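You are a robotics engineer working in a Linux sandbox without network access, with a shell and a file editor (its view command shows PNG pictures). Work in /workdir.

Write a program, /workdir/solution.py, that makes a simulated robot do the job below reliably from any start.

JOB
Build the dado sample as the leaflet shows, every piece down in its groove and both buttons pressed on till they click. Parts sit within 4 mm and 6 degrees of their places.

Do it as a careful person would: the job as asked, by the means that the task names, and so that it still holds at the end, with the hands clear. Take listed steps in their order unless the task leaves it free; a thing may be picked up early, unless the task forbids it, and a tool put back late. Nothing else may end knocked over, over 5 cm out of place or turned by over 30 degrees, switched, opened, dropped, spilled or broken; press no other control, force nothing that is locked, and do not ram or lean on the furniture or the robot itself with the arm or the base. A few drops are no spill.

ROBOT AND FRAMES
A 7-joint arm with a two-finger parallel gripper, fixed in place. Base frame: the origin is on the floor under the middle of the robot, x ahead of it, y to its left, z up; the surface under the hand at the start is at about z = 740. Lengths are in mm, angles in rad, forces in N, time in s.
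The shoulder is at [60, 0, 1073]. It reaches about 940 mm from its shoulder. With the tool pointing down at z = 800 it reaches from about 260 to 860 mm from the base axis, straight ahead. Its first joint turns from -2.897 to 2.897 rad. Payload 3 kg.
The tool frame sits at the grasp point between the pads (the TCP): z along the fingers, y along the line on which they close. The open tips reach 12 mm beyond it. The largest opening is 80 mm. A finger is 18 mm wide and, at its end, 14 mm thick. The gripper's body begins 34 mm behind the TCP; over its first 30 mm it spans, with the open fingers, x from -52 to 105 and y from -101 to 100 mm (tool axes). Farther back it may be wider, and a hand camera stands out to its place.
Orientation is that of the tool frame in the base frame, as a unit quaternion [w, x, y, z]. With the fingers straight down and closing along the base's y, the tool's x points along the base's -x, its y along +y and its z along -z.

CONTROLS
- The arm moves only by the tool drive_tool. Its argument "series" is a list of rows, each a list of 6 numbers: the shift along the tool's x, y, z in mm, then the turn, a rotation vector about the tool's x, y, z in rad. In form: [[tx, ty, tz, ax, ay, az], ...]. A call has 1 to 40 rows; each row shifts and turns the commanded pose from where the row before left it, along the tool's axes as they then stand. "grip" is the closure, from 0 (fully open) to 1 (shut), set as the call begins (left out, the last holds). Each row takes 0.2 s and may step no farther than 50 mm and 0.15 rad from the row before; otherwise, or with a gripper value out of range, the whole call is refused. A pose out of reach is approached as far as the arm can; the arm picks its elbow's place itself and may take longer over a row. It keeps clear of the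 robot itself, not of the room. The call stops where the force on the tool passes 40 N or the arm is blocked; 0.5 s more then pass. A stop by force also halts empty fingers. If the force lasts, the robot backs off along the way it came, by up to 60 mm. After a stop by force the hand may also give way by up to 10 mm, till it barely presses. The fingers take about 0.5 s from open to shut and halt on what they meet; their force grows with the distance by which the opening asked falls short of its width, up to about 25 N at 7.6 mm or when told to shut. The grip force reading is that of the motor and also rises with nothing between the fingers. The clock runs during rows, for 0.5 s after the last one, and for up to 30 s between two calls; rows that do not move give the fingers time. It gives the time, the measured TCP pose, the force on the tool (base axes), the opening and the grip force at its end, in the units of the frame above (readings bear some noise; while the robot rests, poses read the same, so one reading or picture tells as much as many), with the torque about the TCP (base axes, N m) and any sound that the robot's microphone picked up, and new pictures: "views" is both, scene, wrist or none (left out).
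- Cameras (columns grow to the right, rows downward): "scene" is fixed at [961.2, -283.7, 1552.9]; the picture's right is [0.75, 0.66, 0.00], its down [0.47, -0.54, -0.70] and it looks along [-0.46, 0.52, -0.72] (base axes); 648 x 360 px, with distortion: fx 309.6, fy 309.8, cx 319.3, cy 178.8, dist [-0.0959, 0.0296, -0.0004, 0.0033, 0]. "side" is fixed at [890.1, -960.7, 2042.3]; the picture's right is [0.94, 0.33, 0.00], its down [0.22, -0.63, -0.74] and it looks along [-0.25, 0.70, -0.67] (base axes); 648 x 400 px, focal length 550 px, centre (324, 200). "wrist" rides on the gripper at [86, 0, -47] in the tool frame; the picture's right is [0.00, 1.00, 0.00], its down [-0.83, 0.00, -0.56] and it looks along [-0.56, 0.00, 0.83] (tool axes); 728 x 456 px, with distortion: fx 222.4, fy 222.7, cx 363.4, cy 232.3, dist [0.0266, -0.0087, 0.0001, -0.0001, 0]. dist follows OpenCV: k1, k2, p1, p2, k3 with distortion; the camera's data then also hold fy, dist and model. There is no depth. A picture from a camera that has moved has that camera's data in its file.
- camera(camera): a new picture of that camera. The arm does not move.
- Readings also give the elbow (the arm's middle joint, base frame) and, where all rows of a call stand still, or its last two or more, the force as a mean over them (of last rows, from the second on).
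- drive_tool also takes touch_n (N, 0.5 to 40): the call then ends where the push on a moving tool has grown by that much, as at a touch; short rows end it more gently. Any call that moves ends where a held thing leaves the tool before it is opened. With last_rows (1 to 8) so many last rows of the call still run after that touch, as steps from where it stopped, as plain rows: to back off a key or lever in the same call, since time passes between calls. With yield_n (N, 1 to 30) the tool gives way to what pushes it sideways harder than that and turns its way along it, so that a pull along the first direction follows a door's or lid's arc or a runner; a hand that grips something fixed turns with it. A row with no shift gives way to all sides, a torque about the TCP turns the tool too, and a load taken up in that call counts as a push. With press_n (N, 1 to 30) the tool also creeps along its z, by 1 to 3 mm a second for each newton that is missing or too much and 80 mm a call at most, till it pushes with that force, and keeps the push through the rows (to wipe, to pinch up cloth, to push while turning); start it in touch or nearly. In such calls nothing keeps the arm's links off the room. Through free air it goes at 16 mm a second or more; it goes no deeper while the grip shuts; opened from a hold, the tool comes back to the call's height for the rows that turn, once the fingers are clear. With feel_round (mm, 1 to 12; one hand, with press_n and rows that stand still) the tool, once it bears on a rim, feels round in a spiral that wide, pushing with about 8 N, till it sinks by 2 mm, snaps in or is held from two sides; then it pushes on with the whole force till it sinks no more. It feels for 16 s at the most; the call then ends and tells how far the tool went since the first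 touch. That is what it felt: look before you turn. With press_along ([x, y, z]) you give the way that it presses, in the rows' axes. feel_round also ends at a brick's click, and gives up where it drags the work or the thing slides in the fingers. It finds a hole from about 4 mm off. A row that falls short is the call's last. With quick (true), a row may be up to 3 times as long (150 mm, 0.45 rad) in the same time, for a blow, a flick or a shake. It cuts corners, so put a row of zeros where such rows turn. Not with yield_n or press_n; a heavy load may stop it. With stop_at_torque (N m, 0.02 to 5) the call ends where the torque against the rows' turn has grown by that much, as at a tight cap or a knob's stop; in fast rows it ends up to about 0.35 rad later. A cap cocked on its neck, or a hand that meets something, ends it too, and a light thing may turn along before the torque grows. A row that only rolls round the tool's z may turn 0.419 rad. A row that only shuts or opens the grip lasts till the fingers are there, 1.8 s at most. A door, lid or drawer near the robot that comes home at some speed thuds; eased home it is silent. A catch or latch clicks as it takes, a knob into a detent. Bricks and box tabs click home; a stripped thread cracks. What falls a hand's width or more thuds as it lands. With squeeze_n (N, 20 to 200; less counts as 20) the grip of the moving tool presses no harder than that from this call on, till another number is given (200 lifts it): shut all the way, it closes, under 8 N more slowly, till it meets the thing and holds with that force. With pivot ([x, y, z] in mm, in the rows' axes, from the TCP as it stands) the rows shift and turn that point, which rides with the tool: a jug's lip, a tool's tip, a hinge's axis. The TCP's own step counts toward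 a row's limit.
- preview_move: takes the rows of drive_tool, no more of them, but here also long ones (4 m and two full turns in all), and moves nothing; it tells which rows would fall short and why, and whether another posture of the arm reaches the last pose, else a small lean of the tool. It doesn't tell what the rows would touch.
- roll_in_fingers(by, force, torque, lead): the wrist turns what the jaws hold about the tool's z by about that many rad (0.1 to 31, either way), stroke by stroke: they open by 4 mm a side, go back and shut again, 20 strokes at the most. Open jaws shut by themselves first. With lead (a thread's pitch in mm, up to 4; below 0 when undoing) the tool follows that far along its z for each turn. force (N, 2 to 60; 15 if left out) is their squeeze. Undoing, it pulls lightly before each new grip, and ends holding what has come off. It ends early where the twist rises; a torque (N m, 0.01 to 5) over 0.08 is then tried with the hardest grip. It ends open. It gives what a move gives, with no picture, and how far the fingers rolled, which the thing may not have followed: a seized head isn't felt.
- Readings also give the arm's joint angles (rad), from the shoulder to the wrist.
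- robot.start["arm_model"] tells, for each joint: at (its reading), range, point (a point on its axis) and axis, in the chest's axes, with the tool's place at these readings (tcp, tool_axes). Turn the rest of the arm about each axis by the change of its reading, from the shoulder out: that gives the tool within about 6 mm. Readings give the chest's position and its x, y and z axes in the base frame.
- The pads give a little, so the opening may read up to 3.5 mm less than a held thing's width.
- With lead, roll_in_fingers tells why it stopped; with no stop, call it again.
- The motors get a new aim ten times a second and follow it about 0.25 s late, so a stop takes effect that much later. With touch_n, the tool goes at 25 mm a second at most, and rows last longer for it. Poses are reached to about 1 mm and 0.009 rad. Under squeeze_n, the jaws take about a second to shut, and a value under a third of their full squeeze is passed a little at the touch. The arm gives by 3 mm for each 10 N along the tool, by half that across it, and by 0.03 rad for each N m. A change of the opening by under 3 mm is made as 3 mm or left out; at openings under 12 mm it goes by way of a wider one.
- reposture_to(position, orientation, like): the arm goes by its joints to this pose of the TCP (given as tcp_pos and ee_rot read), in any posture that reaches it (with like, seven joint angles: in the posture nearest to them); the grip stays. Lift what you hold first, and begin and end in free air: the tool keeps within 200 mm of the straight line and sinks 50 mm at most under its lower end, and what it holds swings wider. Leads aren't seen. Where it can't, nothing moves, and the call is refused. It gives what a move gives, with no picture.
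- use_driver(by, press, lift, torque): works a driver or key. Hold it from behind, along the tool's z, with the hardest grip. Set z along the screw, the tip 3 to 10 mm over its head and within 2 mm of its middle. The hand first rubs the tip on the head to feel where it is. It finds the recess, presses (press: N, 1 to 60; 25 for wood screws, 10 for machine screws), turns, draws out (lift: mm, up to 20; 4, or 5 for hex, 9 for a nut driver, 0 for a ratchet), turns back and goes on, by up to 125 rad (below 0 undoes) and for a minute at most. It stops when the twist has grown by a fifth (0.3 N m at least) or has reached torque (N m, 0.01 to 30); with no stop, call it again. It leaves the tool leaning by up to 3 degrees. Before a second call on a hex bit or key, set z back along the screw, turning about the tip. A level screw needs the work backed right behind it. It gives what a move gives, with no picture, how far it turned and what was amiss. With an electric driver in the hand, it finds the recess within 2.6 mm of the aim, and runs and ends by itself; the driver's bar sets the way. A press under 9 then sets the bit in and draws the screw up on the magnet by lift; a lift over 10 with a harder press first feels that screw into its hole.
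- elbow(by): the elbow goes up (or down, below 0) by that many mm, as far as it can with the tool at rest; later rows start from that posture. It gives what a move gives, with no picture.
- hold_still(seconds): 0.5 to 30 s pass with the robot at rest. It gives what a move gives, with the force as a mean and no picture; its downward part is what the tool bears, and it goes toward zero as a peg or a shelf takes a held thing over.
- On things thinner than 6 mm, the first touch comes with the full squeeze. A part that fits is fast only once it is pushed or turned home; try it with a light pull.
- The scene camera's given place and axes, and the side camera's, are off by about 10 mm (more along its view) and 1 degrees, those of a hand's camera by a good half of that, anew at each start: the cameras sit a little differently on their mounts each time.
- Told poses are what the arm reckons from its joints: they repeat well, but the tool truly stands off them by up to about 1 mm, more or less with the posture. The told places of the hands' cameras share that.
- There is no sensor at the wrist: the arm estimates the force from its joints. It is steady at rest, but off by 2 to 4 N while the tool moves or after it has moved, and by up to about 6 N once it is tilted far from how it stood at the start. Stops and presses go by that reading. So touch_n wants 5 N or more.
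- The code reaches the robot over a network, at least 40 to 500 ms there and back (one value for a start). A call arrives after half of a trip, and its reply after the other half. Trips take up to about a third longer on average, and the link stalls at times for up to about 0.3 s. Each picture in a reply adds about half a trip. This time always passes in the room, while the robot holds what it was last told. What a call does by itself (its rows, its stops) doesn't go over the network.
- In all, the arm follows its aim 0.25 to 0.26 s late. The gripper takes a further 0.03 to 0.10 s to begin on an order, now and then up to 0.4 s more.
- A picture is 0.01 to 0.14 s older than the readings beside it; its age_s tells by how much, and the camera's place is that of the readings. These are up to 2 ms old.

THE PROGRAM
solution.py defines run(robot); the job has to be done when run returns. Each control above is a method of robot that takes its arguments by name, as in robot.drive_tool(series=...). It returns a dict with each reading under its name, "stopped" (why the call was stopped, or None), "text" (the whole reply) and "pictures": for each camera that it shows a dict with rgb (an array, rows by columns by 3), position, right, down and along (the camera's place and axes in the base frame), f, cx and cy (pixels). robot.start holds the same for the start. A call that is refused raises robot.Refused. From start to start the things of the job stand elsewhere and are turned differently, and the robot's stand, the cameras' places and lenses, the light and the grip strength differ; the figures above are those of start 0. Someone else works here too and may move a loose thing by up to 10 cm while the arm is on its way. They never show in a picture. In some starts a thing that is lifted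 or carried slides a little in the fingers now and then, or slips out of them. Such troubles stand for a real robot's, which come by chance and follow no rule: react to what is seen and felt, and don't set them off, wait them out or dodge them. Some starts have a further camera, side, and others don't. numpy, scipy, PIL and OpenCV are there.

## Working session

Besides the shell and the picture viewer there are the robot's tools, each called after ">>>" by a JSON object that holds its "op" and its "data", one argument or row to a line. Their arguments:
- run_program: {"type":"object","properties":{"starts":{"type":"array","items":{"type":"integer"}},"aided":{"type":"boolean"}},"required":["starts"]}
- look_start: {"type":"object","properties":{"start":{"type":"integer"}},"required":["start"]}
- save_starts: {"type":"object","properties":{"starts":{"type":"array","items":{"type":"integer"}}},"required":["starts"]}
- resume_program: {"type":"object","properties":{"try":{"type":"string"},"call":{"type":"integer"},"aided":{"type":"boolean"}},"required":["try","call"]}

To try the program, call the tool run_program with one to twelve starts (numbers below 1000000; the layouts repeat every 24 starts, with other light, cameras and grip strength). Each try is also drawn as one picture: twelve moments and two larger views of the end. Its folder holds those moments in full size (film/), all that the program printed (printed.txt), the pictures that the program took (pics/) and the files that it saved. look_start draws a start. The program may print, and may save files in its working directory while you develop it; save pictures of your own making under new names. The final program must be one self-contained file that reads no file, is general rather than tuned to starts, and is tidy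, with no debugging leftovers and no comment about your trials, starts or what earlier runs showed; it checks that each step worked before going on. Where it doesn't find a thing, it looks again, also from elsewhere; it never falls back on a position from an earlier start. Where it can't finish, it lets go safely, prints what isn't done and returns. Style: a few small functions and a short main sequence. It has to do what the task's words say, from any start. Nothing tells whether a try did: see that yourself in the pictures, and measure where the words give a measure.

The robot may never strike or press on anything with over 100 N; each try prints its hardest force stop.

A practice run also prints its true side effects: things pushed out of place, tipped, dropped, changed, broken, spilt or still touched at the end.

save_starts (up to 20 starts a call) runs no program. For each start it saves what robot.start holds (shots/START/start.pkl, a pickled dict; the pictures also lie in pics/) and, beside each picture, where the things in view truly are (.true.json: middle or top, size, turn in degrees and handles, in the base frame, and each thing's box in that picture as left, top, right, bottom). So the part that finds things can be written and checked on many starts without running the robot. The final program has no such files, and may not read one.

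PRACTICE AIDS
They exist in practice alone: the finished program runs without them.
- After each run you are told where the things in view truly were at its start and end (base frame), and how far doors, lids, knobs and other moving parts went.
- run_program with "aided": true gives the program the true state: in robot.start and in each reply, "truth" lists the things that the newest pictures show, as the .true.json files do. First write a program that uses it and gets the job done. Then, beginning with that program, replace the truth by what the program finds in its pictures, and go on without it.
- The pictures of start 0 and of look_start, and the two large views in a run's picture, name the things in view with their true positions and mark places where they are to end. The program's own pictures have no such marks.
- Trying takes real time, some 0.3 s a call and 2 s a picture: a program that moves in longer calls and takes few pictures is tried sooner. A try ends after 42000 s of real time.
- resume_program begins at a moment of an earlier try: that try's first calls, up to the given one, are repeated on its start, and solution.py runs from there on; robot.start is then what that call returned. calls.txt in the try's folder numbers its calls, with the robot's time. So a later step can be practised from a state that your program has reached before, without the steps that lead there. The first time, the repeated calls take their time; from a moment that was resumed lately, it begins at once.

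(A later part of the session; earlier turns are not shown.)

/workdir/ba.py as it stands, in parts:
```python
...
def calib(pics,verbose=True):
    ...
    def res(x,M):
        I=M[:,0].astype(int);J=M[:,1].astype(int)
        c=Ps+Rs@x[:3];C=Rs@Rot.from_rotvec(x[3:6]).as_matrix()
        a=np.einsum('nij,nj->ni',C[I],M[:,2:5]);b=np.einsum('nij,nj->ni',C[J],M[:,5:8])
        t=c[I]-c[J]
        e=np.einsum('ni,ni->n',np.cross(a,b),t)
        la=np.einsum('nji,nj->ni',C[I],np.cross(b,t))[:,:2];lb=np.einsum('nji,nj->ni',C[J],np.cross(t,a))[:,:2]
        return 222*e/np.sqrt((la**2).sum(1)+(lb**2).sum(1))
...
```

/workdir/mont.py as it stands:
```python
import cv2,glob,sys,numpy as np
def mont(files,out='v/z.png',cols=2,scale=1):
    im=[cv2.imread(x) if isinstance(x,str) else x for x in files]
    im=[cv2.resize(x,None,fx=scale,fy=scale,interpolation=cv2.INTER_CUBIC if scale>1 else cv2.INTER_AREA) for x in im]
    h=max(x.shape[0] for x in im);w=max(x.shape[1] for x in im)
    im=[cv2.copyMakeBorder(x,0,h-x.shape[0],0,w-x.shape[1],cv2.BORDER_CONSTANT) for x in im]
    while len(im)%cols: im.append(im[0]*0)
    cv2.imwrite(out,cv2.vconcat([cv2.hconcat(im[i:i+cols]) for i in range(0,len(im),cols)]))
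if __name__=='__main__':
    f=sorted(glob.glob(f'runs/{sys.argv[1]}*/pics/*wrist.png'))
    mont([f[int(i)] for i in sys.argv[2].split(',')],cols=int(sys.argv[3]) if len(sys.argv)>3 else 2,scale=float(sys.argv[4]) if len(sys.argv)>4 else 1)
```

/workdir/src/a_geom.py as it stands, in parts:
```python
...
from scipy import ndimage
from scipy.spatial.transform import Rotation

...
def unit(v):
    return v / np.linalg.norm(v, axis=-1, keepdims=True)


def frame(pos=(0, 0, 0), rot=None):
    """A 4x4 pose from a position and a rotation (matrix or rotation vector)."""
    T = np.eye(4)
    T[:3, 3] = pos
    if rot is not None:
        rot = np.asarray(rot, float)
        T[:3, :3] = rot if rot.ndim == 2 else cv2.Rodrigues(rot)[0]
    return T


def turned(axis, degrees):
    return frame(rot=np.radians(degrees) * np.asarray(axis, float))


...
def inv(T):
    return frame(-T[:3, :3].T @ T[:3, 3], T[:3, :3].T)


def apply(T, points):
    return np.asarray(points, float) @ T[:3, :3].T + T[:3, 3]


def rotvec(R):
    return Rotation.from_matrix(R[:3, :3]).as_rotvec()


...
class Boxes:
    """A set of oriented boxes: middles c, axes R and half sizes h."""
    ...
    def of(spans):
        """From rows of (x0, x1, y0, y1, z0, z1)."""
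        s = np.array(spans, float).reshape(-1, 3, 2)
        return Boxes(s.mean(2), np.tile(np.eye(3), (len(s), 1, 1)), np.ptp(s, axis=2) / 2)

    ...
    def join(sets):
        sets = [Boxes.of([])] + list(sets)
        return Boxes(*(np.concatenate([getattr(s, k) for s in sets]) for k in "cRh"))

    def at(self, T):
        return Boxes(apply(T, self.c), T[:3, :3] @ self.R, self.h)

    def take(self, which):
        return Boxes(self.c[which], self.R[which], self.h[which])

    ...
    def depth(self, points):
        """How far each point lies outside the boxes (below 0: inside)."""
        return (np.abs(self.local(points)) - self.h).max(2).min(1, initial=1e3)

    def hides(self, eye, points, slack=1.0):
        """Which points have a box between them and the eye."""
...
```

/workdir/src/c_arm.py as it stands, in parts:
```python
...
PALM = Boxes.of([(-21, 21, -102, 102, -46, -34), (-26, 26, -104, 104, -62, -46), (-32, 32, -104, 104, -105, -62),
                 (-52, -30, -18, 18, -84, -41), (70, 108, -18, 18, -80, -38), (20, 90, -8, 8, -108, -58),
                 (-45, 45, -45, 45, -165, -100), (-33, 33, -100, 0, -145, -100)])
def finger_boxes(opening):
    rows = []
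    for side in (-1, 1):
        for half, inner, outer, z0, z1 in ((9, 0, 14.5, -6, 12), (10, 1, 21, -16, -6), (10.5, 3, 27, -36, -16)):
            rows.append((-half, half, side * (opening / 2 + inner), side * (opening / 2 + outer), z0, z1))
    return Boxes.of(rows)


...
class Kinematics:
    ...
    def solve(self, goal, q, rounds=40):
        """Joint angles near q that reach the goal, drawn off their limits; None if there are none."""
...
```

View /workdir/v/z.png

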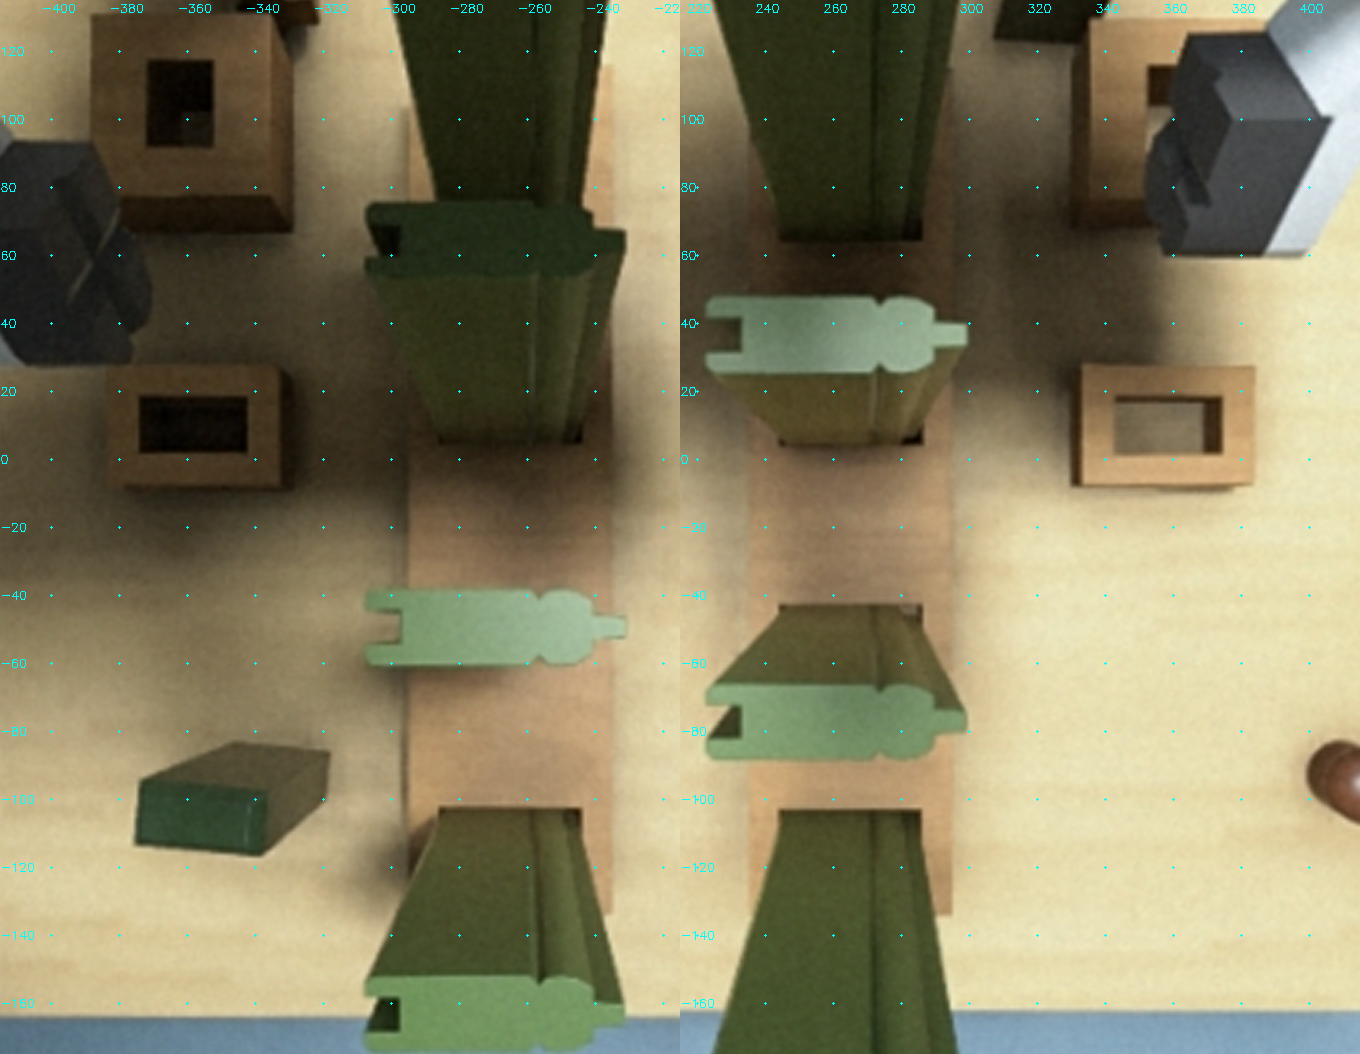

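```bash
cd /workdir; sed -i 's/^from scipy.spatial.transform import Rotation/from scipy.spatial import ConvexHull\nfrom scipy.spatial.transform import Rotation/' src/a_geom.py
cat > src/b_shapes.py <<'E'


# ---------------------------------------------------------------- shapes

def carve(spans, cuts):
    """Boxes that are left of the spans when the cuts are taken out."""
    spans = [np.array(s, float).reshape(3, 2) for s in spans]
    for cut in np.array(cuts, float).reshape(-1, 3, 2):
        left = []
        for s in spans:
            if (np.minimum(s[:, 1], cut[:, 1]) <= np.maximum(s[:, 0], cut[:, 0])).any():
                left.append(s)
                continue
            for axis, end in itertools.product((2, 1, 0), (0, 1)):
                if s[axis, 0] < cut[axis, end] < s[axis, 1]:
                    left.append(s.copy())
                    left[-1][axis, 1 - end] = s[axis, end] = cut[axis, end]
        spans = left
    return spans


def along_edge(a, b, pitch):
    n = int(np.clip(np.linalg.norm(b - a) / pitch, 1, 36))
    return a + (b - a) * ((np.arange(n) + 0.5) / n)[:, None]


def prism(profile, half):
    """Corners of a (y, z) profile drawn out along x."""
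    return [(x, y, z) for x in (-half, half) for y, z in profile]


def lathe(profile, sides=20):
    """Corners of a (radius, z) profile turned about z."""
    return [(r * np.cos(a), r * np.sin(a), z) for r, z in profile for a in np.arange(sides) * 2 * np.pi / sides]


class Shape:
    """A thing made of boxes less cuts, of convex hulls, and of round holes (x, y, z, radius, facing) drawn on it.

    It keeps points on its edges, each with the edge's way and the normals of the two faces that meet there.
    """

    def __init__(self, spans=(), cuts=(), hulls=(), holes=(), pitch=3.0):
        self.solid = Boxes.of(carve(spans, cuts))
        self.bulk = Boxes.join([self.solid, Boxes.of([np.c_[np.min(h, 0), np.max(h, 0)] for h in hulls])])
        rows = [*self._box_edges([*spans, *cuts], pitch), *self._hull_edges(hulls, pitch), *self._rims(holes)]
        self.points, self.ways, self.face_a, self.face_b = np.array(rows).transpose(1, 0, 2)
        self.crease = (self.face_a * self.face_b).sum(1) < 0.77
        self.corners = np.concatenate([self.solid.corners(), *hulls])
        self.corners = self.corners[ConvexHull(self.corners).vertices]
        self.low, self.high = self.corners.min(0), self.corners.max(0)
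        self.middle = (self.low + self.high) / 2
        self.outline = Boxes.of([np.c_[self.low, self.high]])

    def _box_edges(self, spans, pitch):
        quarters = np.array([(1, 1), (1, -1), (-1, -1), (-1, 1)])
        for s, k in itertools.product(np.array(spans, float).reshape(-1, 3, 2), range(3)):
            i, j = (k + 1) % 3, (k + 2) % 3
            across = np.eye(3)[[i, j]]
            for corner in itertools.product(s[i], s[j]):
                ends = np.array(corner) @ across + np.outer(s[k], np.eye(3)[k])
                for p in along_edge(*ends, pitch):
                    filled = self.solid.depth(p + 0.2 * quarters @ across) < 1e-6
                    if filled.sum() % 2:
                        out = -quarters[filled].sum(0)
                        yield p, np.eye(3)[k], out[0] * across[0], out[1] * across[1]

    def _hull_edges(self, hulls, pitch):
        for corners in hulls:
            hull = ConvexHull(corners)
            for f, k in itertools.product(range(len(hull.simplices)), range(3)):
                g = hull.neighbors[f, k]
                normals = hull.equations[[f, g], :3]
                if f < g and normals[0] @ normals[1] < 0.9999:
                    a, b = hull.points[np.delete(hull.simplices[f], k)]
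                    points = along_edge(a, b, pitch)
                    yield from ((p, unit(b - a), *normals) for p in points[self.solid.depth(points) > 0.1])

    @staticmethod
    def _rims(holes):
        for (x, y, z, r, facing), a in itertools.product(holes, np.arange(16) * np.pi / 8):
            out = np.array([np.cos(a), np.sin(a), 0])
            yield (x, y, z) + r * out, np.cross(Z, out), facing * Z, np.zeros(3)

    def edges_seen(self, eye):
        """Indices of the edge points that face an eye given in the shape's frame."""
        to_eye = unit(eye - self.points)
        a, b = (to_eye * self.face_a).sum(1), (to_eye * self.face_b).sum(1)
        index = np.flatnonzero(np.where(self.crease, np.maximum(a, b) > 0.05, a * b < 0))
        return index[~self.solid.hides(eye, self.points[index], 0.3)]
E
cat > src/e_vision.py <<'E'


# ---------------------------------------------------------------- seeing

class Picture:
    """A picture with its camera. The camera's true pose is the told one times the correction of its mount."""

    def __init__(self, data, mount, blockers=None):
        self.told = frame(data["position"], Rotation.from_matrix(
            np.array([data["right"], data["down"], data["along"]]).T).as_matrix())
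        self.mount = mount
        self.blockers = blockers or Boxes.of([])
        self.focal = np.array([data["f"], data.get("fy", data["f"])])
        self.centre = np.array([data["cx"], data["cy"]], float)
        self.dist = np.array(data.get("dist", np.zeros(5)), float)
        self.rgb = np.ascontiguousarray(data["rgb"])
        self.size = np.array(self.rgb.shape[1::-1])
        self.smooth = cv2.GaussianBlur(self.rgb.astype(np.float32), (0, 0), 0.6)

    @property
    def pose(self):
        return self.told @ self.mount.correction

    def pixels(self, local):
        """Pixels of points in the camera's frame."""
        xy = local[..., :2] / np.maximum(local[..., 2:], 1.0)
        x, y = xy[..., 0], xy[..., 1]
        r2 = np.minimum(x * x + y * y, 4.0)
        k1, k2, p1, p2, k3 = self.dist
        skew = np.stack([2 * p1 * x * y + p2 * (r2 + 2 * x * x), p1 * (r2 + 2 * y * y) + 2 * p2 * x * y], -1)
        return (xy * (1 + r2 * (k1 + r2 * (k2 + r2 * k3)))[..., None] + skew) * self.focal + self.centre

    def project(self, points, border=4):
        """Pixels of points in the base frame, and which of them lie in the picture."""
        local = apply(inv(self.pose), points)
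        px = self.pixels(local)
        near_axis = np.linalg.norm(local[..., :2], axis=-1) < 1.65 * local[..., 2]
        return px, near_axis & (px > border).all(-1) & (px < self.size - 1 - border).all(-1)

    def edge_near(self, px, normal, reach):
        """The distance along the normal to the likeliest edge, and that edge's strength (0: none)."""
        steps = np.arange(-reach - 1, reach + 1.01, 0.5)
        side = normal[:, ::-1] * (1, -1)
        line = px[:, None] + steps[:, None] * normal[:, None]
        colour = sum(sample(self.smooth, line + k * side[:, None]) for k in (-1, 0, 1)) / 3
        slope = np.linalg.norm(colour[:, 2:] - colour[:, :-2], axis=2)
        before, peak, after = slope[:, :-2], slope[:, 1:-1], slope[:, 2:]
        strength = peak / (0.05 * colour.mean((1, 2))[:, None] + 3) * ((peak >= before) & (peak > after))
        k = (np.minimum(strength, 3) ** 0.7 * np.exp(-(steps[2:-2] / reach) ** 2)).argmax(1)
        before, peak, after, strength = (a[np.arange(len(k)), k] for a in (before, peak, after, strength))
        shift = 0.25 * (after - before) / np.maximum(2 * peak - before - after, 1e-6)
        return steps[2:-2][k] + np.clip(shift, -0.25, 0.25), strength


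def sample(image, px):
    """The image's values at these pixels."""
    flat = px.reshape(-1, 2).astype(np.float32)
    padded = np.resize(flat, (-(-len(flat) // 1024) * 1024, 2)).reshape(-1, 1024, 2)
    values = cv2.remap(image, padded, None, cv2.INTER_LINEAR, borderMode=cv2.BORDER_REPLICATE)
    return values.reshape(-1, *image.shape[2:])[:len(flat)].reshape(px.shape[:-1] + image.shape[2:])


class Mount:
    """What has been learnt of how a camera truly sits."""

    def __init__(self):
        self.correction = np.eye(4)


class Edges:
    """The edge points of a shape that a picture can show, and the picture's edges near them."""

    def __init__(self, picture, shape, pose, others):
        self.picture = picture
        eye = picture.pose[:3, 3]
        index = shape.edges_seen(apply(inv(pose), eye))
        index = index[picture.project(apply(pose, shape.points[index]))[1]]
        index = index[~Boxes.join([others, picture.blockers]).hides(eye, apply(pose, shape.points[index]))]
        self.points, self.ways = shape.points[index], shape.ways[index]

    def measure(self, pose, reach):
        """Offsets (px) to the edges found, their weights, and how they change as the shape and the camera move."""
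        to_camera = inv(self.picture.pose) @ pose
        local, R = apply(to_camera, self.points), to_camera[:3, :3]
        px = self.picture.pixels(local)
        slopes = np.stack([self.picture.pixels(local + 0.1 * e) - px for e in np.eye(3)], 2) / 0.1
        tangent = np.einsum("nij,nj->ni", slopes, self.ways @ R.T)
        normal = unit(tangent[:, ::-1] * (1, -1) + 1e-9)
        offset, strength = self.picture.edge_near(px, normal, reach)
        weight = np.clip(strength - 0.6, 0, 1.5) / 1.5
        push = np.einsum("ni,nij->nj", normal, slopes)
        by_shape = np.c_[push @ R, np.cross(self.points, push @ R)]
        return offset, weight, by_shape, -np.c_[push, np.cross(local, push)]


def nudge(step):
    return frame(step[:3], step[3:])


def robust(offset, weight, reach):
    return weight / (1 + (offset / (0.3 * reach)) ** 2) ** 2
E
cat > dims.py <<'E'
import pickle,glob,sys,numpy as np,cv2
exec(''.join(open(f'src/{n}.py').read() for n in ['a_geom','b_shapes','c_arm','e_vision']))
from mont import mont
np.set_printoptions(suppress=True,precision=3,linewidth=200)
def load(run): return pickle.load(open(glob.glob(f'runs/{run}*/log.pkl')[0],'rb'))
def tcp(r):
    q=r['ee_rot']; return frame(r['tcp_pos'],Rotation.from_quat([*q[1:],q[0]]).as_matrix())
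def pics(run,mount):
    out=[]
    for r in load(run):
        if 'wrist' not in r['pictures']: continue
        f=finger_boxes(r['gripper_width']);f.h=f.h+3
        out.append(Picture(r['pictures']['wrist'],mount,Boxes.join([f,PALM.take([0])]).at(tcp(r))))
    return out
def overlay(p,things,box=None,s=2):
    x0,y0,x1,y1=box or (0,0,*p.size)
    im=cv2.resize(p.rgb[y0:y1,x0:x1,::-1],None,fx=s,fy=s,interpolation=cv2.INTER_CUBIC)
    for i,(sh,T) in enumerate(things):
        e=Edges(p,sh,T,Boxes.join([a.bulk.at(b) for j,(a,b) in enumerate(things) if j!=i]))
        for q in p.project(apply(T,e.points))[0]:
            cv2.circle(im,tuple((((q-(x0,y0)+.5)*s-.5)*16).astype(int)),12,(255,0,255),-1,cv2.LINE_AA,4)
    return im
def joint(sets,free_dims,reaches=(5,3,2,2,1.5,1.5),free_mount=True):
    """sets: list of (mount,pics,things[[shape,pose,dofmask]]); prints plane offsets of shapes in free_dims"""
    for it,reach in enumerate(reaches):
        cols={};rows=[]
        def col(k): return cols.setdefault(k,len(cols))
        for si,(m,P,things) in enumerate(sets):
            for pi,p in enumerate(P):
                for i,(sh,T,mask) in enumerate(things):
                    e=Edges(p,sh,T,Boxes.join([t[0].bulk.at(t[1]) for j,t in enumerate(things) if j!=i]))
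                    if len(e.points)<3: continue
                    o,w,js,jc=e.measure(T,reach)
                    dist=np.linalg.norm(apply(T,e.points)-p.pose[:3,3],axis=1)
                    w=robust(o,w,reach)*(dist<480)
                    ent=[(np.full(len(o),col(('m',si,k))),jc[:,k]) for k in range(6) if free_mount]+[(np.full(len(o),col(('p',si,pi,k))),jc[:,k]) for k in range(6)]+[(np.full(len(o),col(('t',si,i,k))),js[:,k]) for k in range(6) if mask[k]]
                    if it==len(reaches)-1 and sh in free_dims:
                        for k in range(3):
                            on=(np.abs(e.ways[:,k])<1e-6)&(np.abs(e.ways).max(1)>.999)
                            ent.append((np.array([col(('d',free_dims[sh],'xyz'[k],round(v,2))) if a else 0 for v,a in zip(e.points[:,k],on)]),js[:,k]*on))
                    rows.append((o,w,ent))
        H=np.zeros((len(cols),)*2);g=np.zeros(len(cols));ss=sw=0
        for o,w,ent in rows:
            J=np.zeros((len(o),len(cols)))
            for c,v in ent: np.add.at(J,(np.arange(len(o)),c),v)
            H+=J.T@(J*w[:,None])/.3**2/5;g+=J.T@(w*o)/.3**2/5;ss+=(w*o*o).sum();sw+=w.sum()
        for k,c in cols.items():
            H[c,c]+={'m':lambda:1/(10 if k[2]<3 else .03)**2,'p':lambda:1/(.4 if k[3]<3 else .001)**2,'t':lambda:1/(10 if k[3]<3 else .1)**2,'d':lambda:1/1.5**2}[k[0]]()
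        x=np.linalg.solve(H,g);get=lambda *k:x[cols[k]] if k in cols else 0
        for si,(m,P,things) in enumerate(sets):
            m.correction=m.correction@nudge(np.array([get('m',si,k) for k in range(6)]))
            for i,t in enumerate(things): t[1]=t[1]@nudge(np.array([get('t',si,i,k) for k in range(6)]))
            if it==len(reaches)-1: print('mount',m.correction[:3,3],rotvec(m.correction),'rms',(ss/sw)**.5,'perpic',np.std([[get('p',si,pi,k) for k in range(6)] for pi in range(len(P))],0))
    last=None
    for k in sorted(k for k in cols if k[0]=='d'):
        c=cols[k]
        if H[c,c]<4: continue
        if k[1:3]!=last: print('\n',k[1],k[2],end=': ');last=k[1:3]
        print(f'{k[3]:g}>{k[3]+x[c]:.1f}',end=' ')
    print()
E
cat > d1.py <<'E'
from dims import *
def mirror(s): return [s,(-s[1],-s[0],*s[2:])]
RV=(-200,-140,-80,-20)
KIT=Shape([(-420,420,-260,60,-12,0),(-186,186,-55,41,0,30),*mirror((235,295,-225,25,0,20)),*mirror((334,386,-98,-62,0,14)),*mirror((334,386,-16,36,0,26)),
   *mirror((100,120,-84,-78,0,16)),*mirror((100,120,-103,-97,0,16))],
  [(-148,148,-6.6,6.6,20,31),(-136.6,136.6,-23,-9.8,20,31),(-133.6,133.6,-41,-25.8,25,31),*mirror((146.5,165.5,-12.5,12.5,10,31)),*mirror((139.9,172.1,-35.6,-18.4,18,31)),
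   *[s for v in RV for s in mirror((244,286,v-6.6,v+6.6,0,21))],*mirror((343.9,376.1,-88.6,-71.4,0,15)),*mirror((350.5,369.5,-2.5,22.5,0,27))])
BEAD=Shape([(-20.3,15.3,-6,6,0,122),(15.3,20.3,-1.9,1.9,0,122)],[(-21,-14.7,-2.6,2.6,-1,123)])
SK=Shape([(-136,136,-6,6,0,48)]);SH=Shape([(-133,133,-7,7,0,19)]);TOP=Shape([(-137,137,-12,12,0,28),(-145,145,-5.5,5.5,10,28)]);CH=Shape([(-185,185,-24,18,0,18)])
m=Mount();m.correction=nudge(np.array([-5.6,3.1,7.6,.0025,-.0045,-.009]))
P=pics('005',m)[:15]
B=frame((514.8+64.3,302.6+64.3,752),(0,0,-np.pi/4))
PL=[1,1,0,0,0,1]
things=[[KIT,B,[1,1,1,0,0,1]]]+[[BEAD,B@frame((u,v,0)),PL] for u in(-265,265) for v in RV]+[[SK,B@frame((0,-91,0)),PL],[SH,B@frame((0,-136,0)),PL],[TOP,B@frame((0,-184,0)),PL],[CH,B@frame((0,-238,0)),PL]]
if __name__=='__main__':
    joint([(m,P,things)],{KIT:'kit',BEAD:'bead',TOP:'top',CH:'ch',SK:'sk',SH:'sh'})
    print(things[0][1][:3,3],np.degrees(rotvec(things[0][1])))
    for t in things[1:]: print((inv(things[0][1])@t[1])[:2,3],end='')
    mont([overlay(P[i],[t[:2] for t in things],b,2) for i,b in ((0,(0,90,728,340)),(1,(0,0,728,340)))],cols=1)
E
time python3 d1.py
```

```text
mount [-5.821  3.143  7.813] [ 0.002 -0.004 -0.009] rms 0.27740297024974997 perpic [0.064 0.062 0.088 0.    0.    0.   ]

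 bead x: -20.3>-20.2 -14.7>-14.3 15.3>15.1 20.3>20.1 
 bead y: -6>-5.9 -2.6>-3.0 -1.9>-1.9 1.9>1.9 2.6>2.8 6>6.0 
 bead z: 122>122.0 
 ch x: -185>-184.9 185>184.9 
 ch y: -24>-24.2 18>18.2 
 ch z: 0>0.3 18>18.0 
 kit x: -386>-385.8 -376.1>-376.1 -334>-334.0 -295>-294.7 -235>-235.0 -186>-185.8 -172.1>-172.1 -165.5>-165.4 -146.5>-146.7 -139.9>-139.9 -136.6>-136.7 -133.6>-133.7 -120>-120.0 -100>-99.7 100>99.7 120>120.0 133.6>133.8 136.6>136.9 146.5>146.4 165.5>165.4 172.1>172.3 186>185.7 235>235.0 295>294.9 334>334.0 386>386.0 
 kit y: -225>-224.8 -103>-103.0 -98>-98.0 -84>-83.7 -78>-78.0 -71.4>-71.2 -62>-62.0 -55>-54.9 -41>-40.8 -35.6>-35.5 -25.8>-25.8 -18.4>-18.3 -16>-16.0 -9.8>-9.8 6.6>6.1 12.5>12.5 25>24.8 36>36.0 41>40.4 60>59.8 
 kit z: 0>0.2 10>10.0 14>14.0 16>15.7 20>19.9 25>25.0 26>25.7 30>30.0 
 sh x: -133>-132.9 133>132.9 
 sh y: -7>-6.9 7>6.9 
 sh z: 0>-0.0 19>18.8 
 sk x: -136>-136.0 136>136.0 
 sk y: -6>-6.0 6>6.0 
 sk z: 0>0.5 48>47.8 
 top x: -145>-145.0 -137>-136.8 137>136.9 145>144.9 
 top y: -12>-12.0 -5.5>-5.4 5.5>5.4 12>12.0 
 top z: 0>0.2 28>27.7 
[579.45  366.734 752.05 ] [  0.      0.    -45.102]
[-264.956 -200.453][-264.904 -140.008][-264.972  -79.782][-264.829  -19.594][ 265.566 -199.831][ 265.018 -139.671][265.046 -79.776][265.313 -19.525][  0.246 -92.029][   0.225 -135.986][   0.216 -184.06 ][   0.32  -238.457]
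real	0m7.166s
user	0m7.580s
sys	0m0.488s
```

View /workdir/v/z.png

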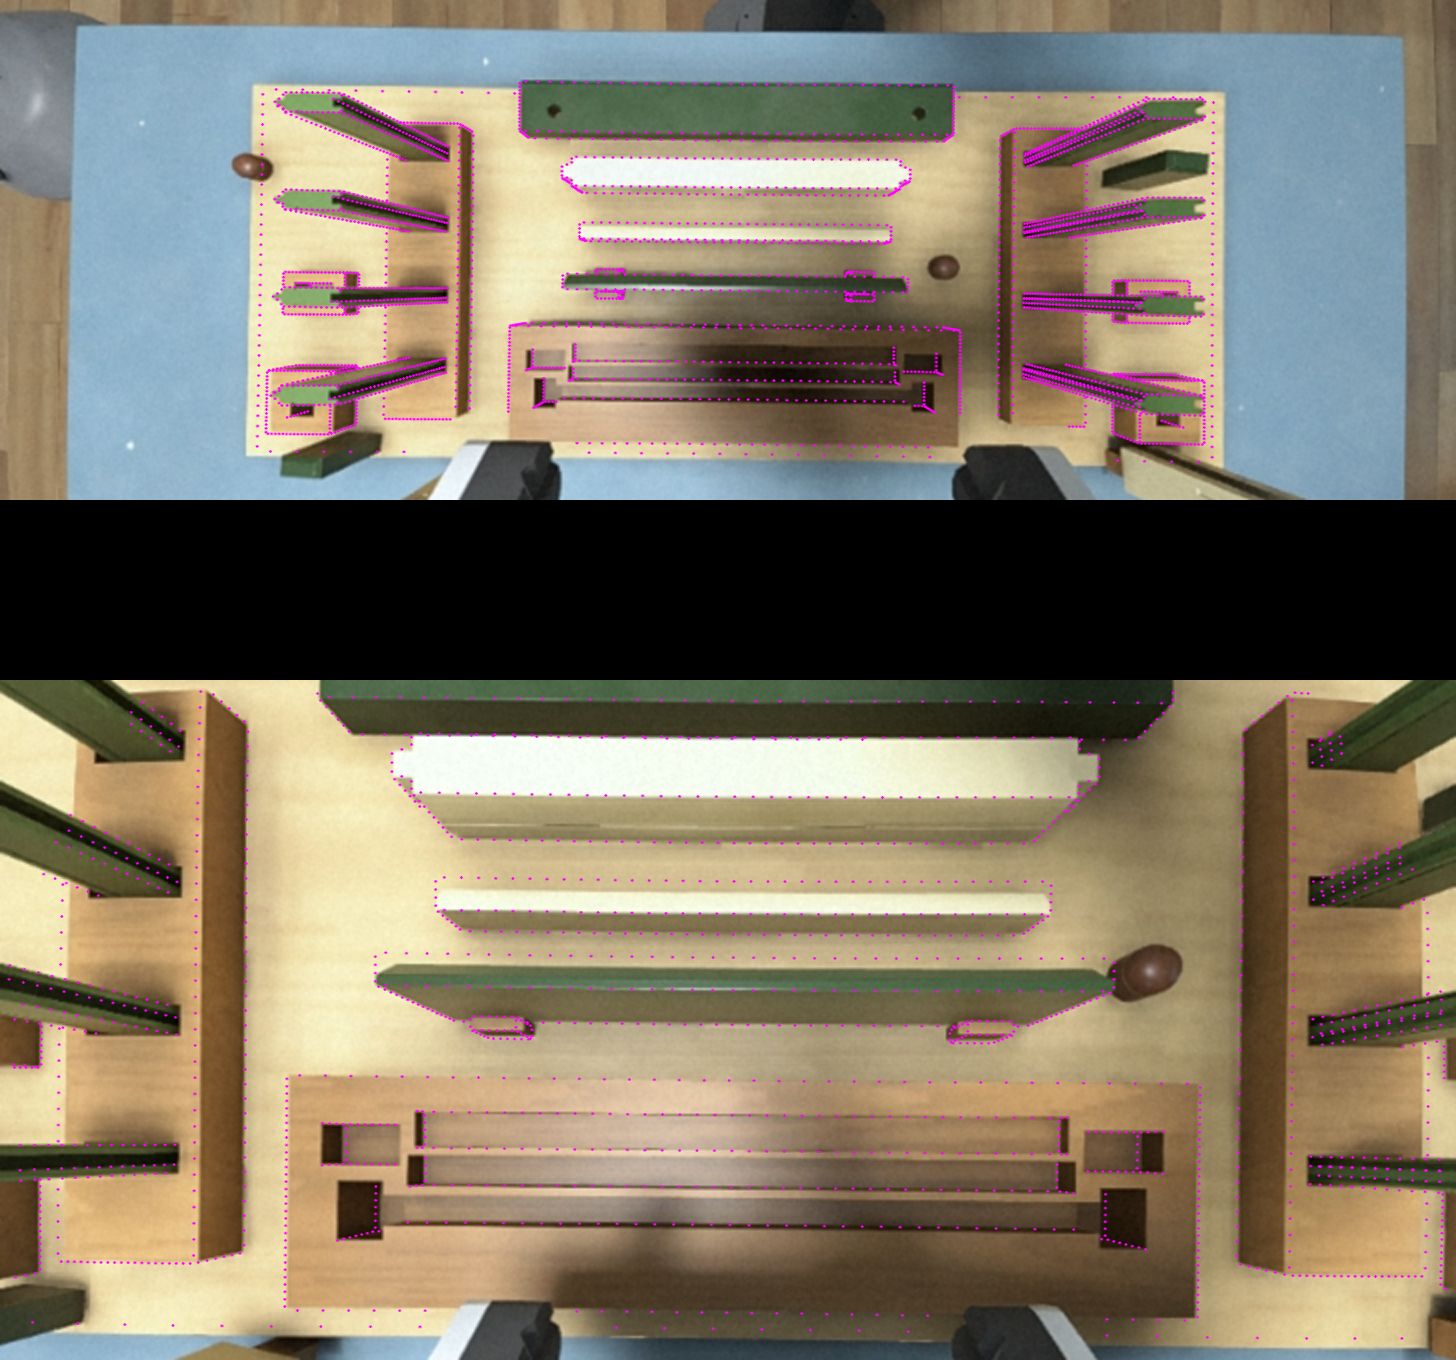

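```bash
cd /workdir
python3 - <<'E'
import re
s=open('d1.py').read()
a=s.index('KIT=');b=s.index('SK=')
s=s[:a]+'''KIT=Shape([(-430,430,-262,66,-12,0),(-186,186,-55,45,0,30),*mirror((235,295,-225,25,0,20)),*mirror((334,386,-98,-62,0,14)),*mirror((334,386,-16,36,0,26)),
   *mirror((100,120,-85,-77,0,16)),*mirror((100,120,-107,-99,0,16))],
  [(-146.5,146.5,-6.6,6.6,20,30),(-136.6,136.6,-23,-9.8,20,30),(-133.6,133.6,-41,-25.8,25,30),*mirror((146.5,165.5,-12.5,12.5,10,30)),*mirror((139.9,172.1,-35.6,-18.4,18,30)),
   *[s for v in RV for s in mirror((244,286,v-6.6,v+6.6,0,20))],*mirror((343.9,376.1,-88.6,-71.4,0,14)),*mirror((350.5,369.5,-2.5,22.5,0,26))])
BEAD=Shape([(-20.3,15.3,-6,6,0,122),(15.3,20.3,-1.9,1.9,0,122)],[(-20.3,-14.7,-2.6,2.6,0,122)])
'''+s[b:]
s=s.replace('mont([over','0 and mont([over')
open('d1.py','w').write(s)
E
python3 d1.py; cat > d2.py <<'E'
from d1 import *
def rect(p,T,r1,r2,s,grid=10,gamma=1):
    a=np.arange(r1[0],r1[1],1/s);b=np.arange(r2[1],r2[0],-1/s)
    A,B=np.meshgrid(a,b)
    uv=p.project(apply(T,np.stack([A,B,0*A],-1)))[0].astype(np.float32)
    im=cv2.remap(np.ascontiguousarray(p.rgb[:,:,::-1]),uv,None,cv2.INTER_CUBIC)
    im=np.clip(255*(im/255.)**gamma,0,255).astype(np.uint8)
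    for x in np.arange(np.ceil(r1[0]/grid)*grid,r1[1],grid):
        cv2.putText(im,'%g'%x,(int((x-r1[0])*s)-10,12),0,.4,(255,0,255))
        for y in np.arange(np.ceil(r2[0]/grid)*grid,r2[1],grid):
            cv2.circle(im,(int(round((x-r1[0])*s)),int(round((r2[1]-y)*s))),1,(255,0,255),-1)
    for y in np.arange(np.ceil(r2[0]/grid)*grid,r2[1],grid): cv2.putText(im,'%g'%y,(0,int((r2[1]-y)*s)+4),0,.4,(255,0,255))
    return im
m7=Mount();m7.correction=nudge(np.array([0,0,-2,-.0047,-.0032,-.0019]))
P7=pics('007',m7)
B7=frame((550.1+65,267.3+65,752),(0,0,-np.pi/4))
th7=[[KIT,B7,[1,1,1,0,0,1]]]+[[BEAD,B7@frame((u,v,0)),PL] for u in(-265,265) for v in RV]
joint([(m7,P7,th7)],{},reaches=(8,5,3,2,1.5));B7=th7[0][1];print(B7[:3,3])
m.correction=nudge(np.array([-5.82,3.14,7.8,.002,-.004,-.009]));B=frame((579.45,366.73,752.05),(0,0,np.radians(-45.1)))
if __name__=='__main__':
    T=frame((103,581,776),(0,0,np.radians(-45+180-9.5)))
    mont([rect(P7[4],T,(-95,95),(-22,22),7.5),rect(P7[3],T,(-95,95),(-22,22),7.5),rect(P7[5],T@frame((0,0,-18)),(-95,95),(-22,22),7.5),rect(P7[3],T@frame((0,0,-18)),(-95,95),(-22,22),7.5)],cols=1)
E
python3 d2.py
```

```text
mount [-5.725  2.986  7.732] [ 0.002 -0.004 -0.008] rms 0.27787793447968007 perpic [0.078 0.077 0.093 0.    0.    0.   ]

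 bead x: -20.3>-20.1 -14.7>-14.7 15.3>15.2 20.3>20.2 
 bead y: -6>-5.9 -2.6>-2.6 -1.9>-1.9 1.9>1.9 2.6>2.6 6>6.0 
 bead z: 122>122.0 
 ch x: -185>-185.0 185>185.0 
 ch y: -24>-24.2 18>18.2 
 ch z: 0>0.2 18>18.0 
 kit x: -430>-429.4 -386>-386.0 -376.1>-376.3 -343.9>-343.9 -334>-334.1 -295>-294.8 -286>-286.0 -244>-243.9 -235>-235.1 -186>-185.8 -172.1>-171.9 -165.5>-165.3 -146.5>-146.7 -139.9>-140.0 -136.6>-136.7 -133.6>-133.8 -120>-120.1 -100>-99.9 100>99.7 120>120.1 133.6>133.9 136.6>136.9 139.9>140.0 146.5>146.6 165.5>165.2 172.1>171.9 186>185.7 235>235.1 244>243.9 286>286.0 295>294.9 334>334.1 343.9>343.7 376.1>376.3 386>386.0 430>429.3 
 kit y: -225>-224.9 -206.6>-206.3 -193.4>-193.1 -146.6>-146.5 -133.4>-133.3 -107>-107.0 -99>-99.1 -98>-98.1 -88.6>-88.6 -86.6>-86.6 -85>-85.1 -77>-77.0 -73.4>-73.3 -71.4>-71.4 -62>-62.1 -55>-55.0 -41>-41.0 -35.6>-35.5 -26.6>-26.6 -25.8>-25.9 -23>-23.0 -18.4>-18.5 -16>-16.0 -13.4>-13.4 -12.5>-12.3 -9.8>-9.9 -6.6>-6.4 6.6>6.5 12.5>12.4 25>24.8 36>36.0 45>45.0 66>65.5 
 kit z: 0>0.2 14>14.0 16>15.9 20>19.9 25>25.0 26>25.7 30>29.9 
 sh x: -133>-132.9 133>132.9 
 sh y: -7>-6.9 7>6.9 
 sh z: 0>0.1 19>18.8 
 sk x: -136>-136.0 136>136.0 
 sk y: -6>-6.0 6>6.0 
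 sk z: 0>0.5 48>47.8 
 top x: -145>-145.0 -137>-136.8 137>136.9 145>145.0 
 top y: -12>-12.0 -5.5>-5.4 5.5>5.4 12>12.0 
 top z: 0>0.2 28>27.7 
[579.435 366.648 752.045] [  0.      0.    -45.113]
[-265.155 -200.52 ][-265.089 -140.033][-265.174  -79.811][-265.032  -19.663][ 265.146 -200.607][ 265.208 -140.256][265.294 -79.716][265.079 -19.52 ][  0.135 -92.129][   0.101 -136.074][   0.088 -184.161][   0.261 -238.612]mount [ 0.005 -0.479 -1.932] [-0.001 -0.005 -0.003] rms 0.33886267552234617 perpic [0.068 0.062 0.123 0.    0.    0.   ]

[614.525 333.627 751.326]
```

View /workdir/v/z.png

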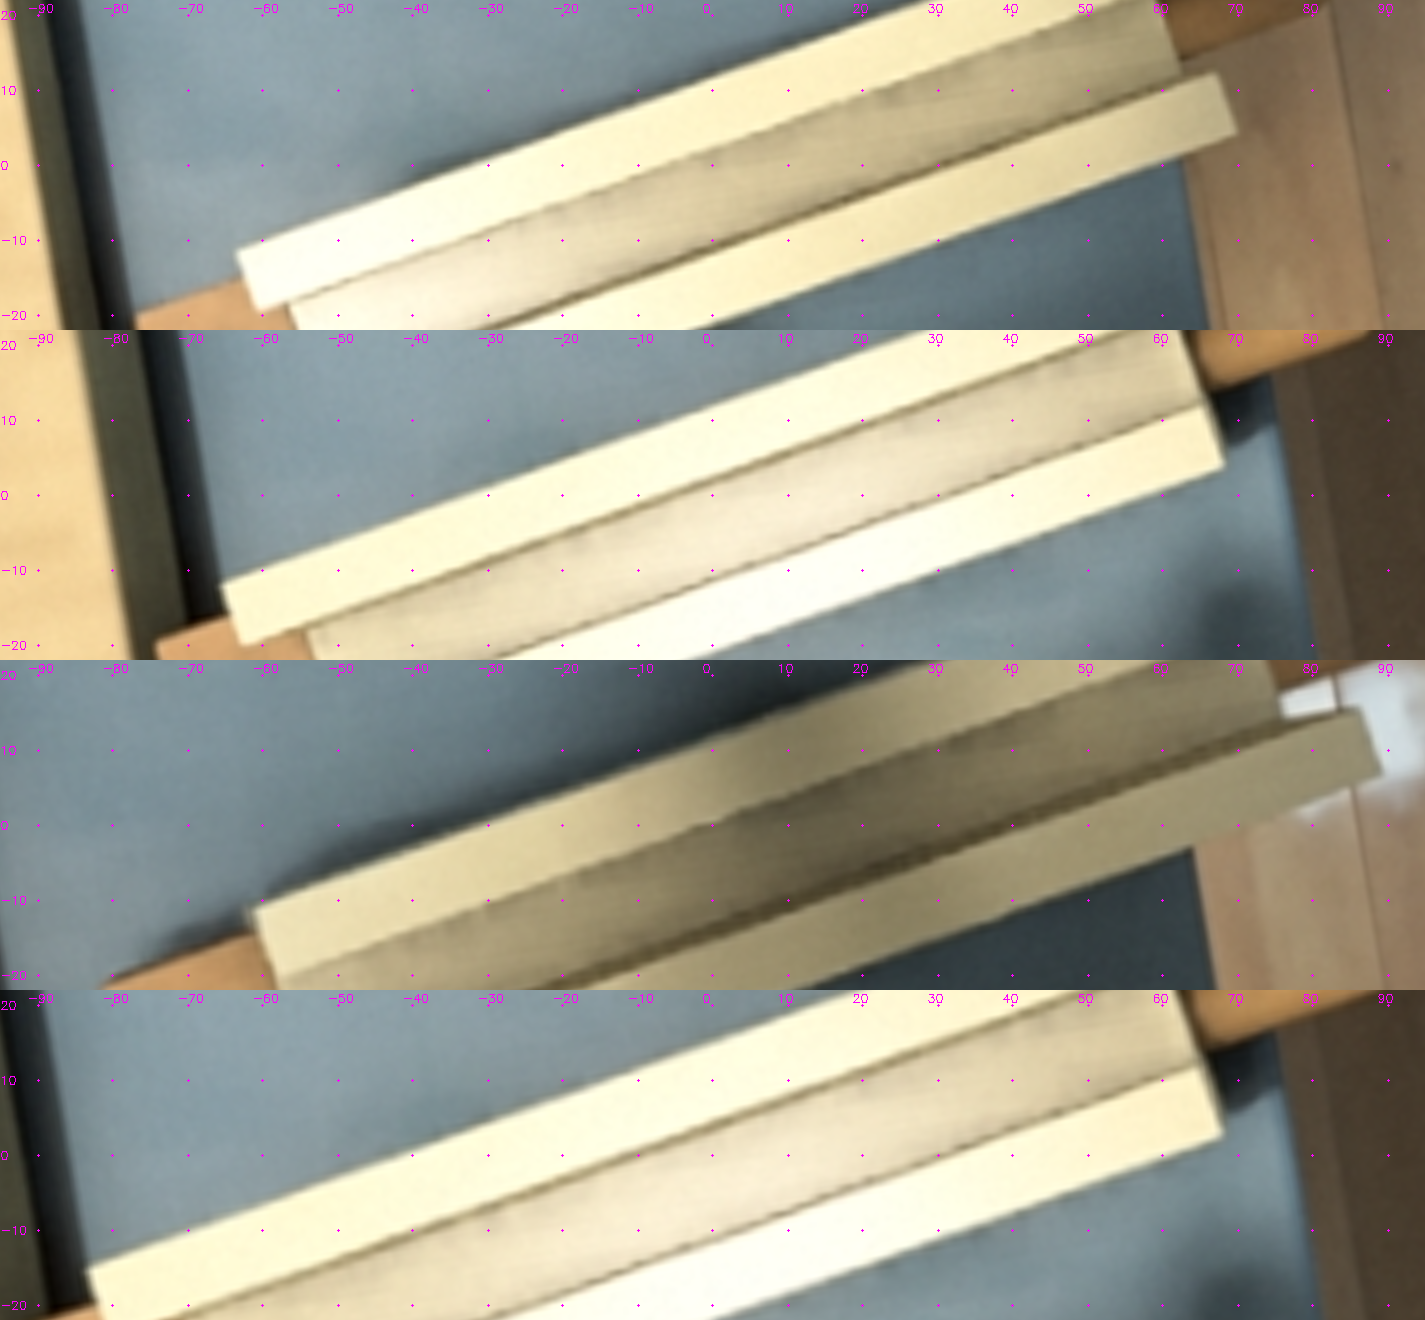

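```bash
cd /workdir; cat > d3.py <<'E'
from d2 import *
POST=Shape([(-18,18,-15,15,20,154),(-9,9,-12,12,0,20)],mirror((10,18,-7,7,20,154)),hulls=[lathe([(5,154),(5,174),(3,178)])],pitch=2)
T=frame((103,581,758),(0,0,np.radians(135+9.7)))@turned(Y,90)@frame((0,0,-89))
th7.append([POST,T,[1]*6])
joint([(m7,P7,th7)],{POST:'post'},reaches=(8,5,5,3,3,2,1.5,1.5));T=th7[-1][1];B7=th7[0][1];print(B7[:3,3],apply(T,(0,0,89)),T[:3,:3])
ths=[t[:2] for t in th7]
mont([overlay(P7[3],ths,(100,170,420,310),2.3),overlay(P7[5],ths,(320,170,640,310),2.3),overlay(P7[7],ths,(260,170,580,310),2.3),overlay(P7[9],ths,(260,190,580,330),2.3),
 overlay(P7[5],[],(40,20,280,180),3),overlay(P7[6],ths,(250,200,490,360),3),overlay(P7[10],[],(240,150,480,310),3),overlay(P[7],[],(420,170,540,250),6)])
E
python3 d3.py
```

```text
mount [ 0.005 -0.479 -1.932] [-0.001 -0.005 -0.003] rms 0.33886267552234617 perpic [0.068 0.062 0.123 0.    0.    0.   ]

[614.525 333.627 751.326]
mount [ 0.446 -1.382 -0.707] [-0.    -0.013 -0.004] rms 0.31982602887949585 perpic [0.105 0.068 0.101 0.    0.    0.   ]

 post x: -18>-18.1 -10>-10.1 -9>-9.0 -4.76>-4.8 9>9.2 18>17.9 
 post y: -15>-15.2 -12>-12.0 -7>-6.9 -5>-5.1 -4.76>-4.7 4.76>4.9 5>5.0 7>6.9 12>12.0 15>15.0 
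 post z: 0>-0.2 20>19.8 154>153.9 
[614.581 334.315 752.666] [103.606 583.088 757.152] [[-0.006 -0.577 -0.817]
 [-0.017 -0.817  0.577]
 [-1.     0.018 -0.005]]
```

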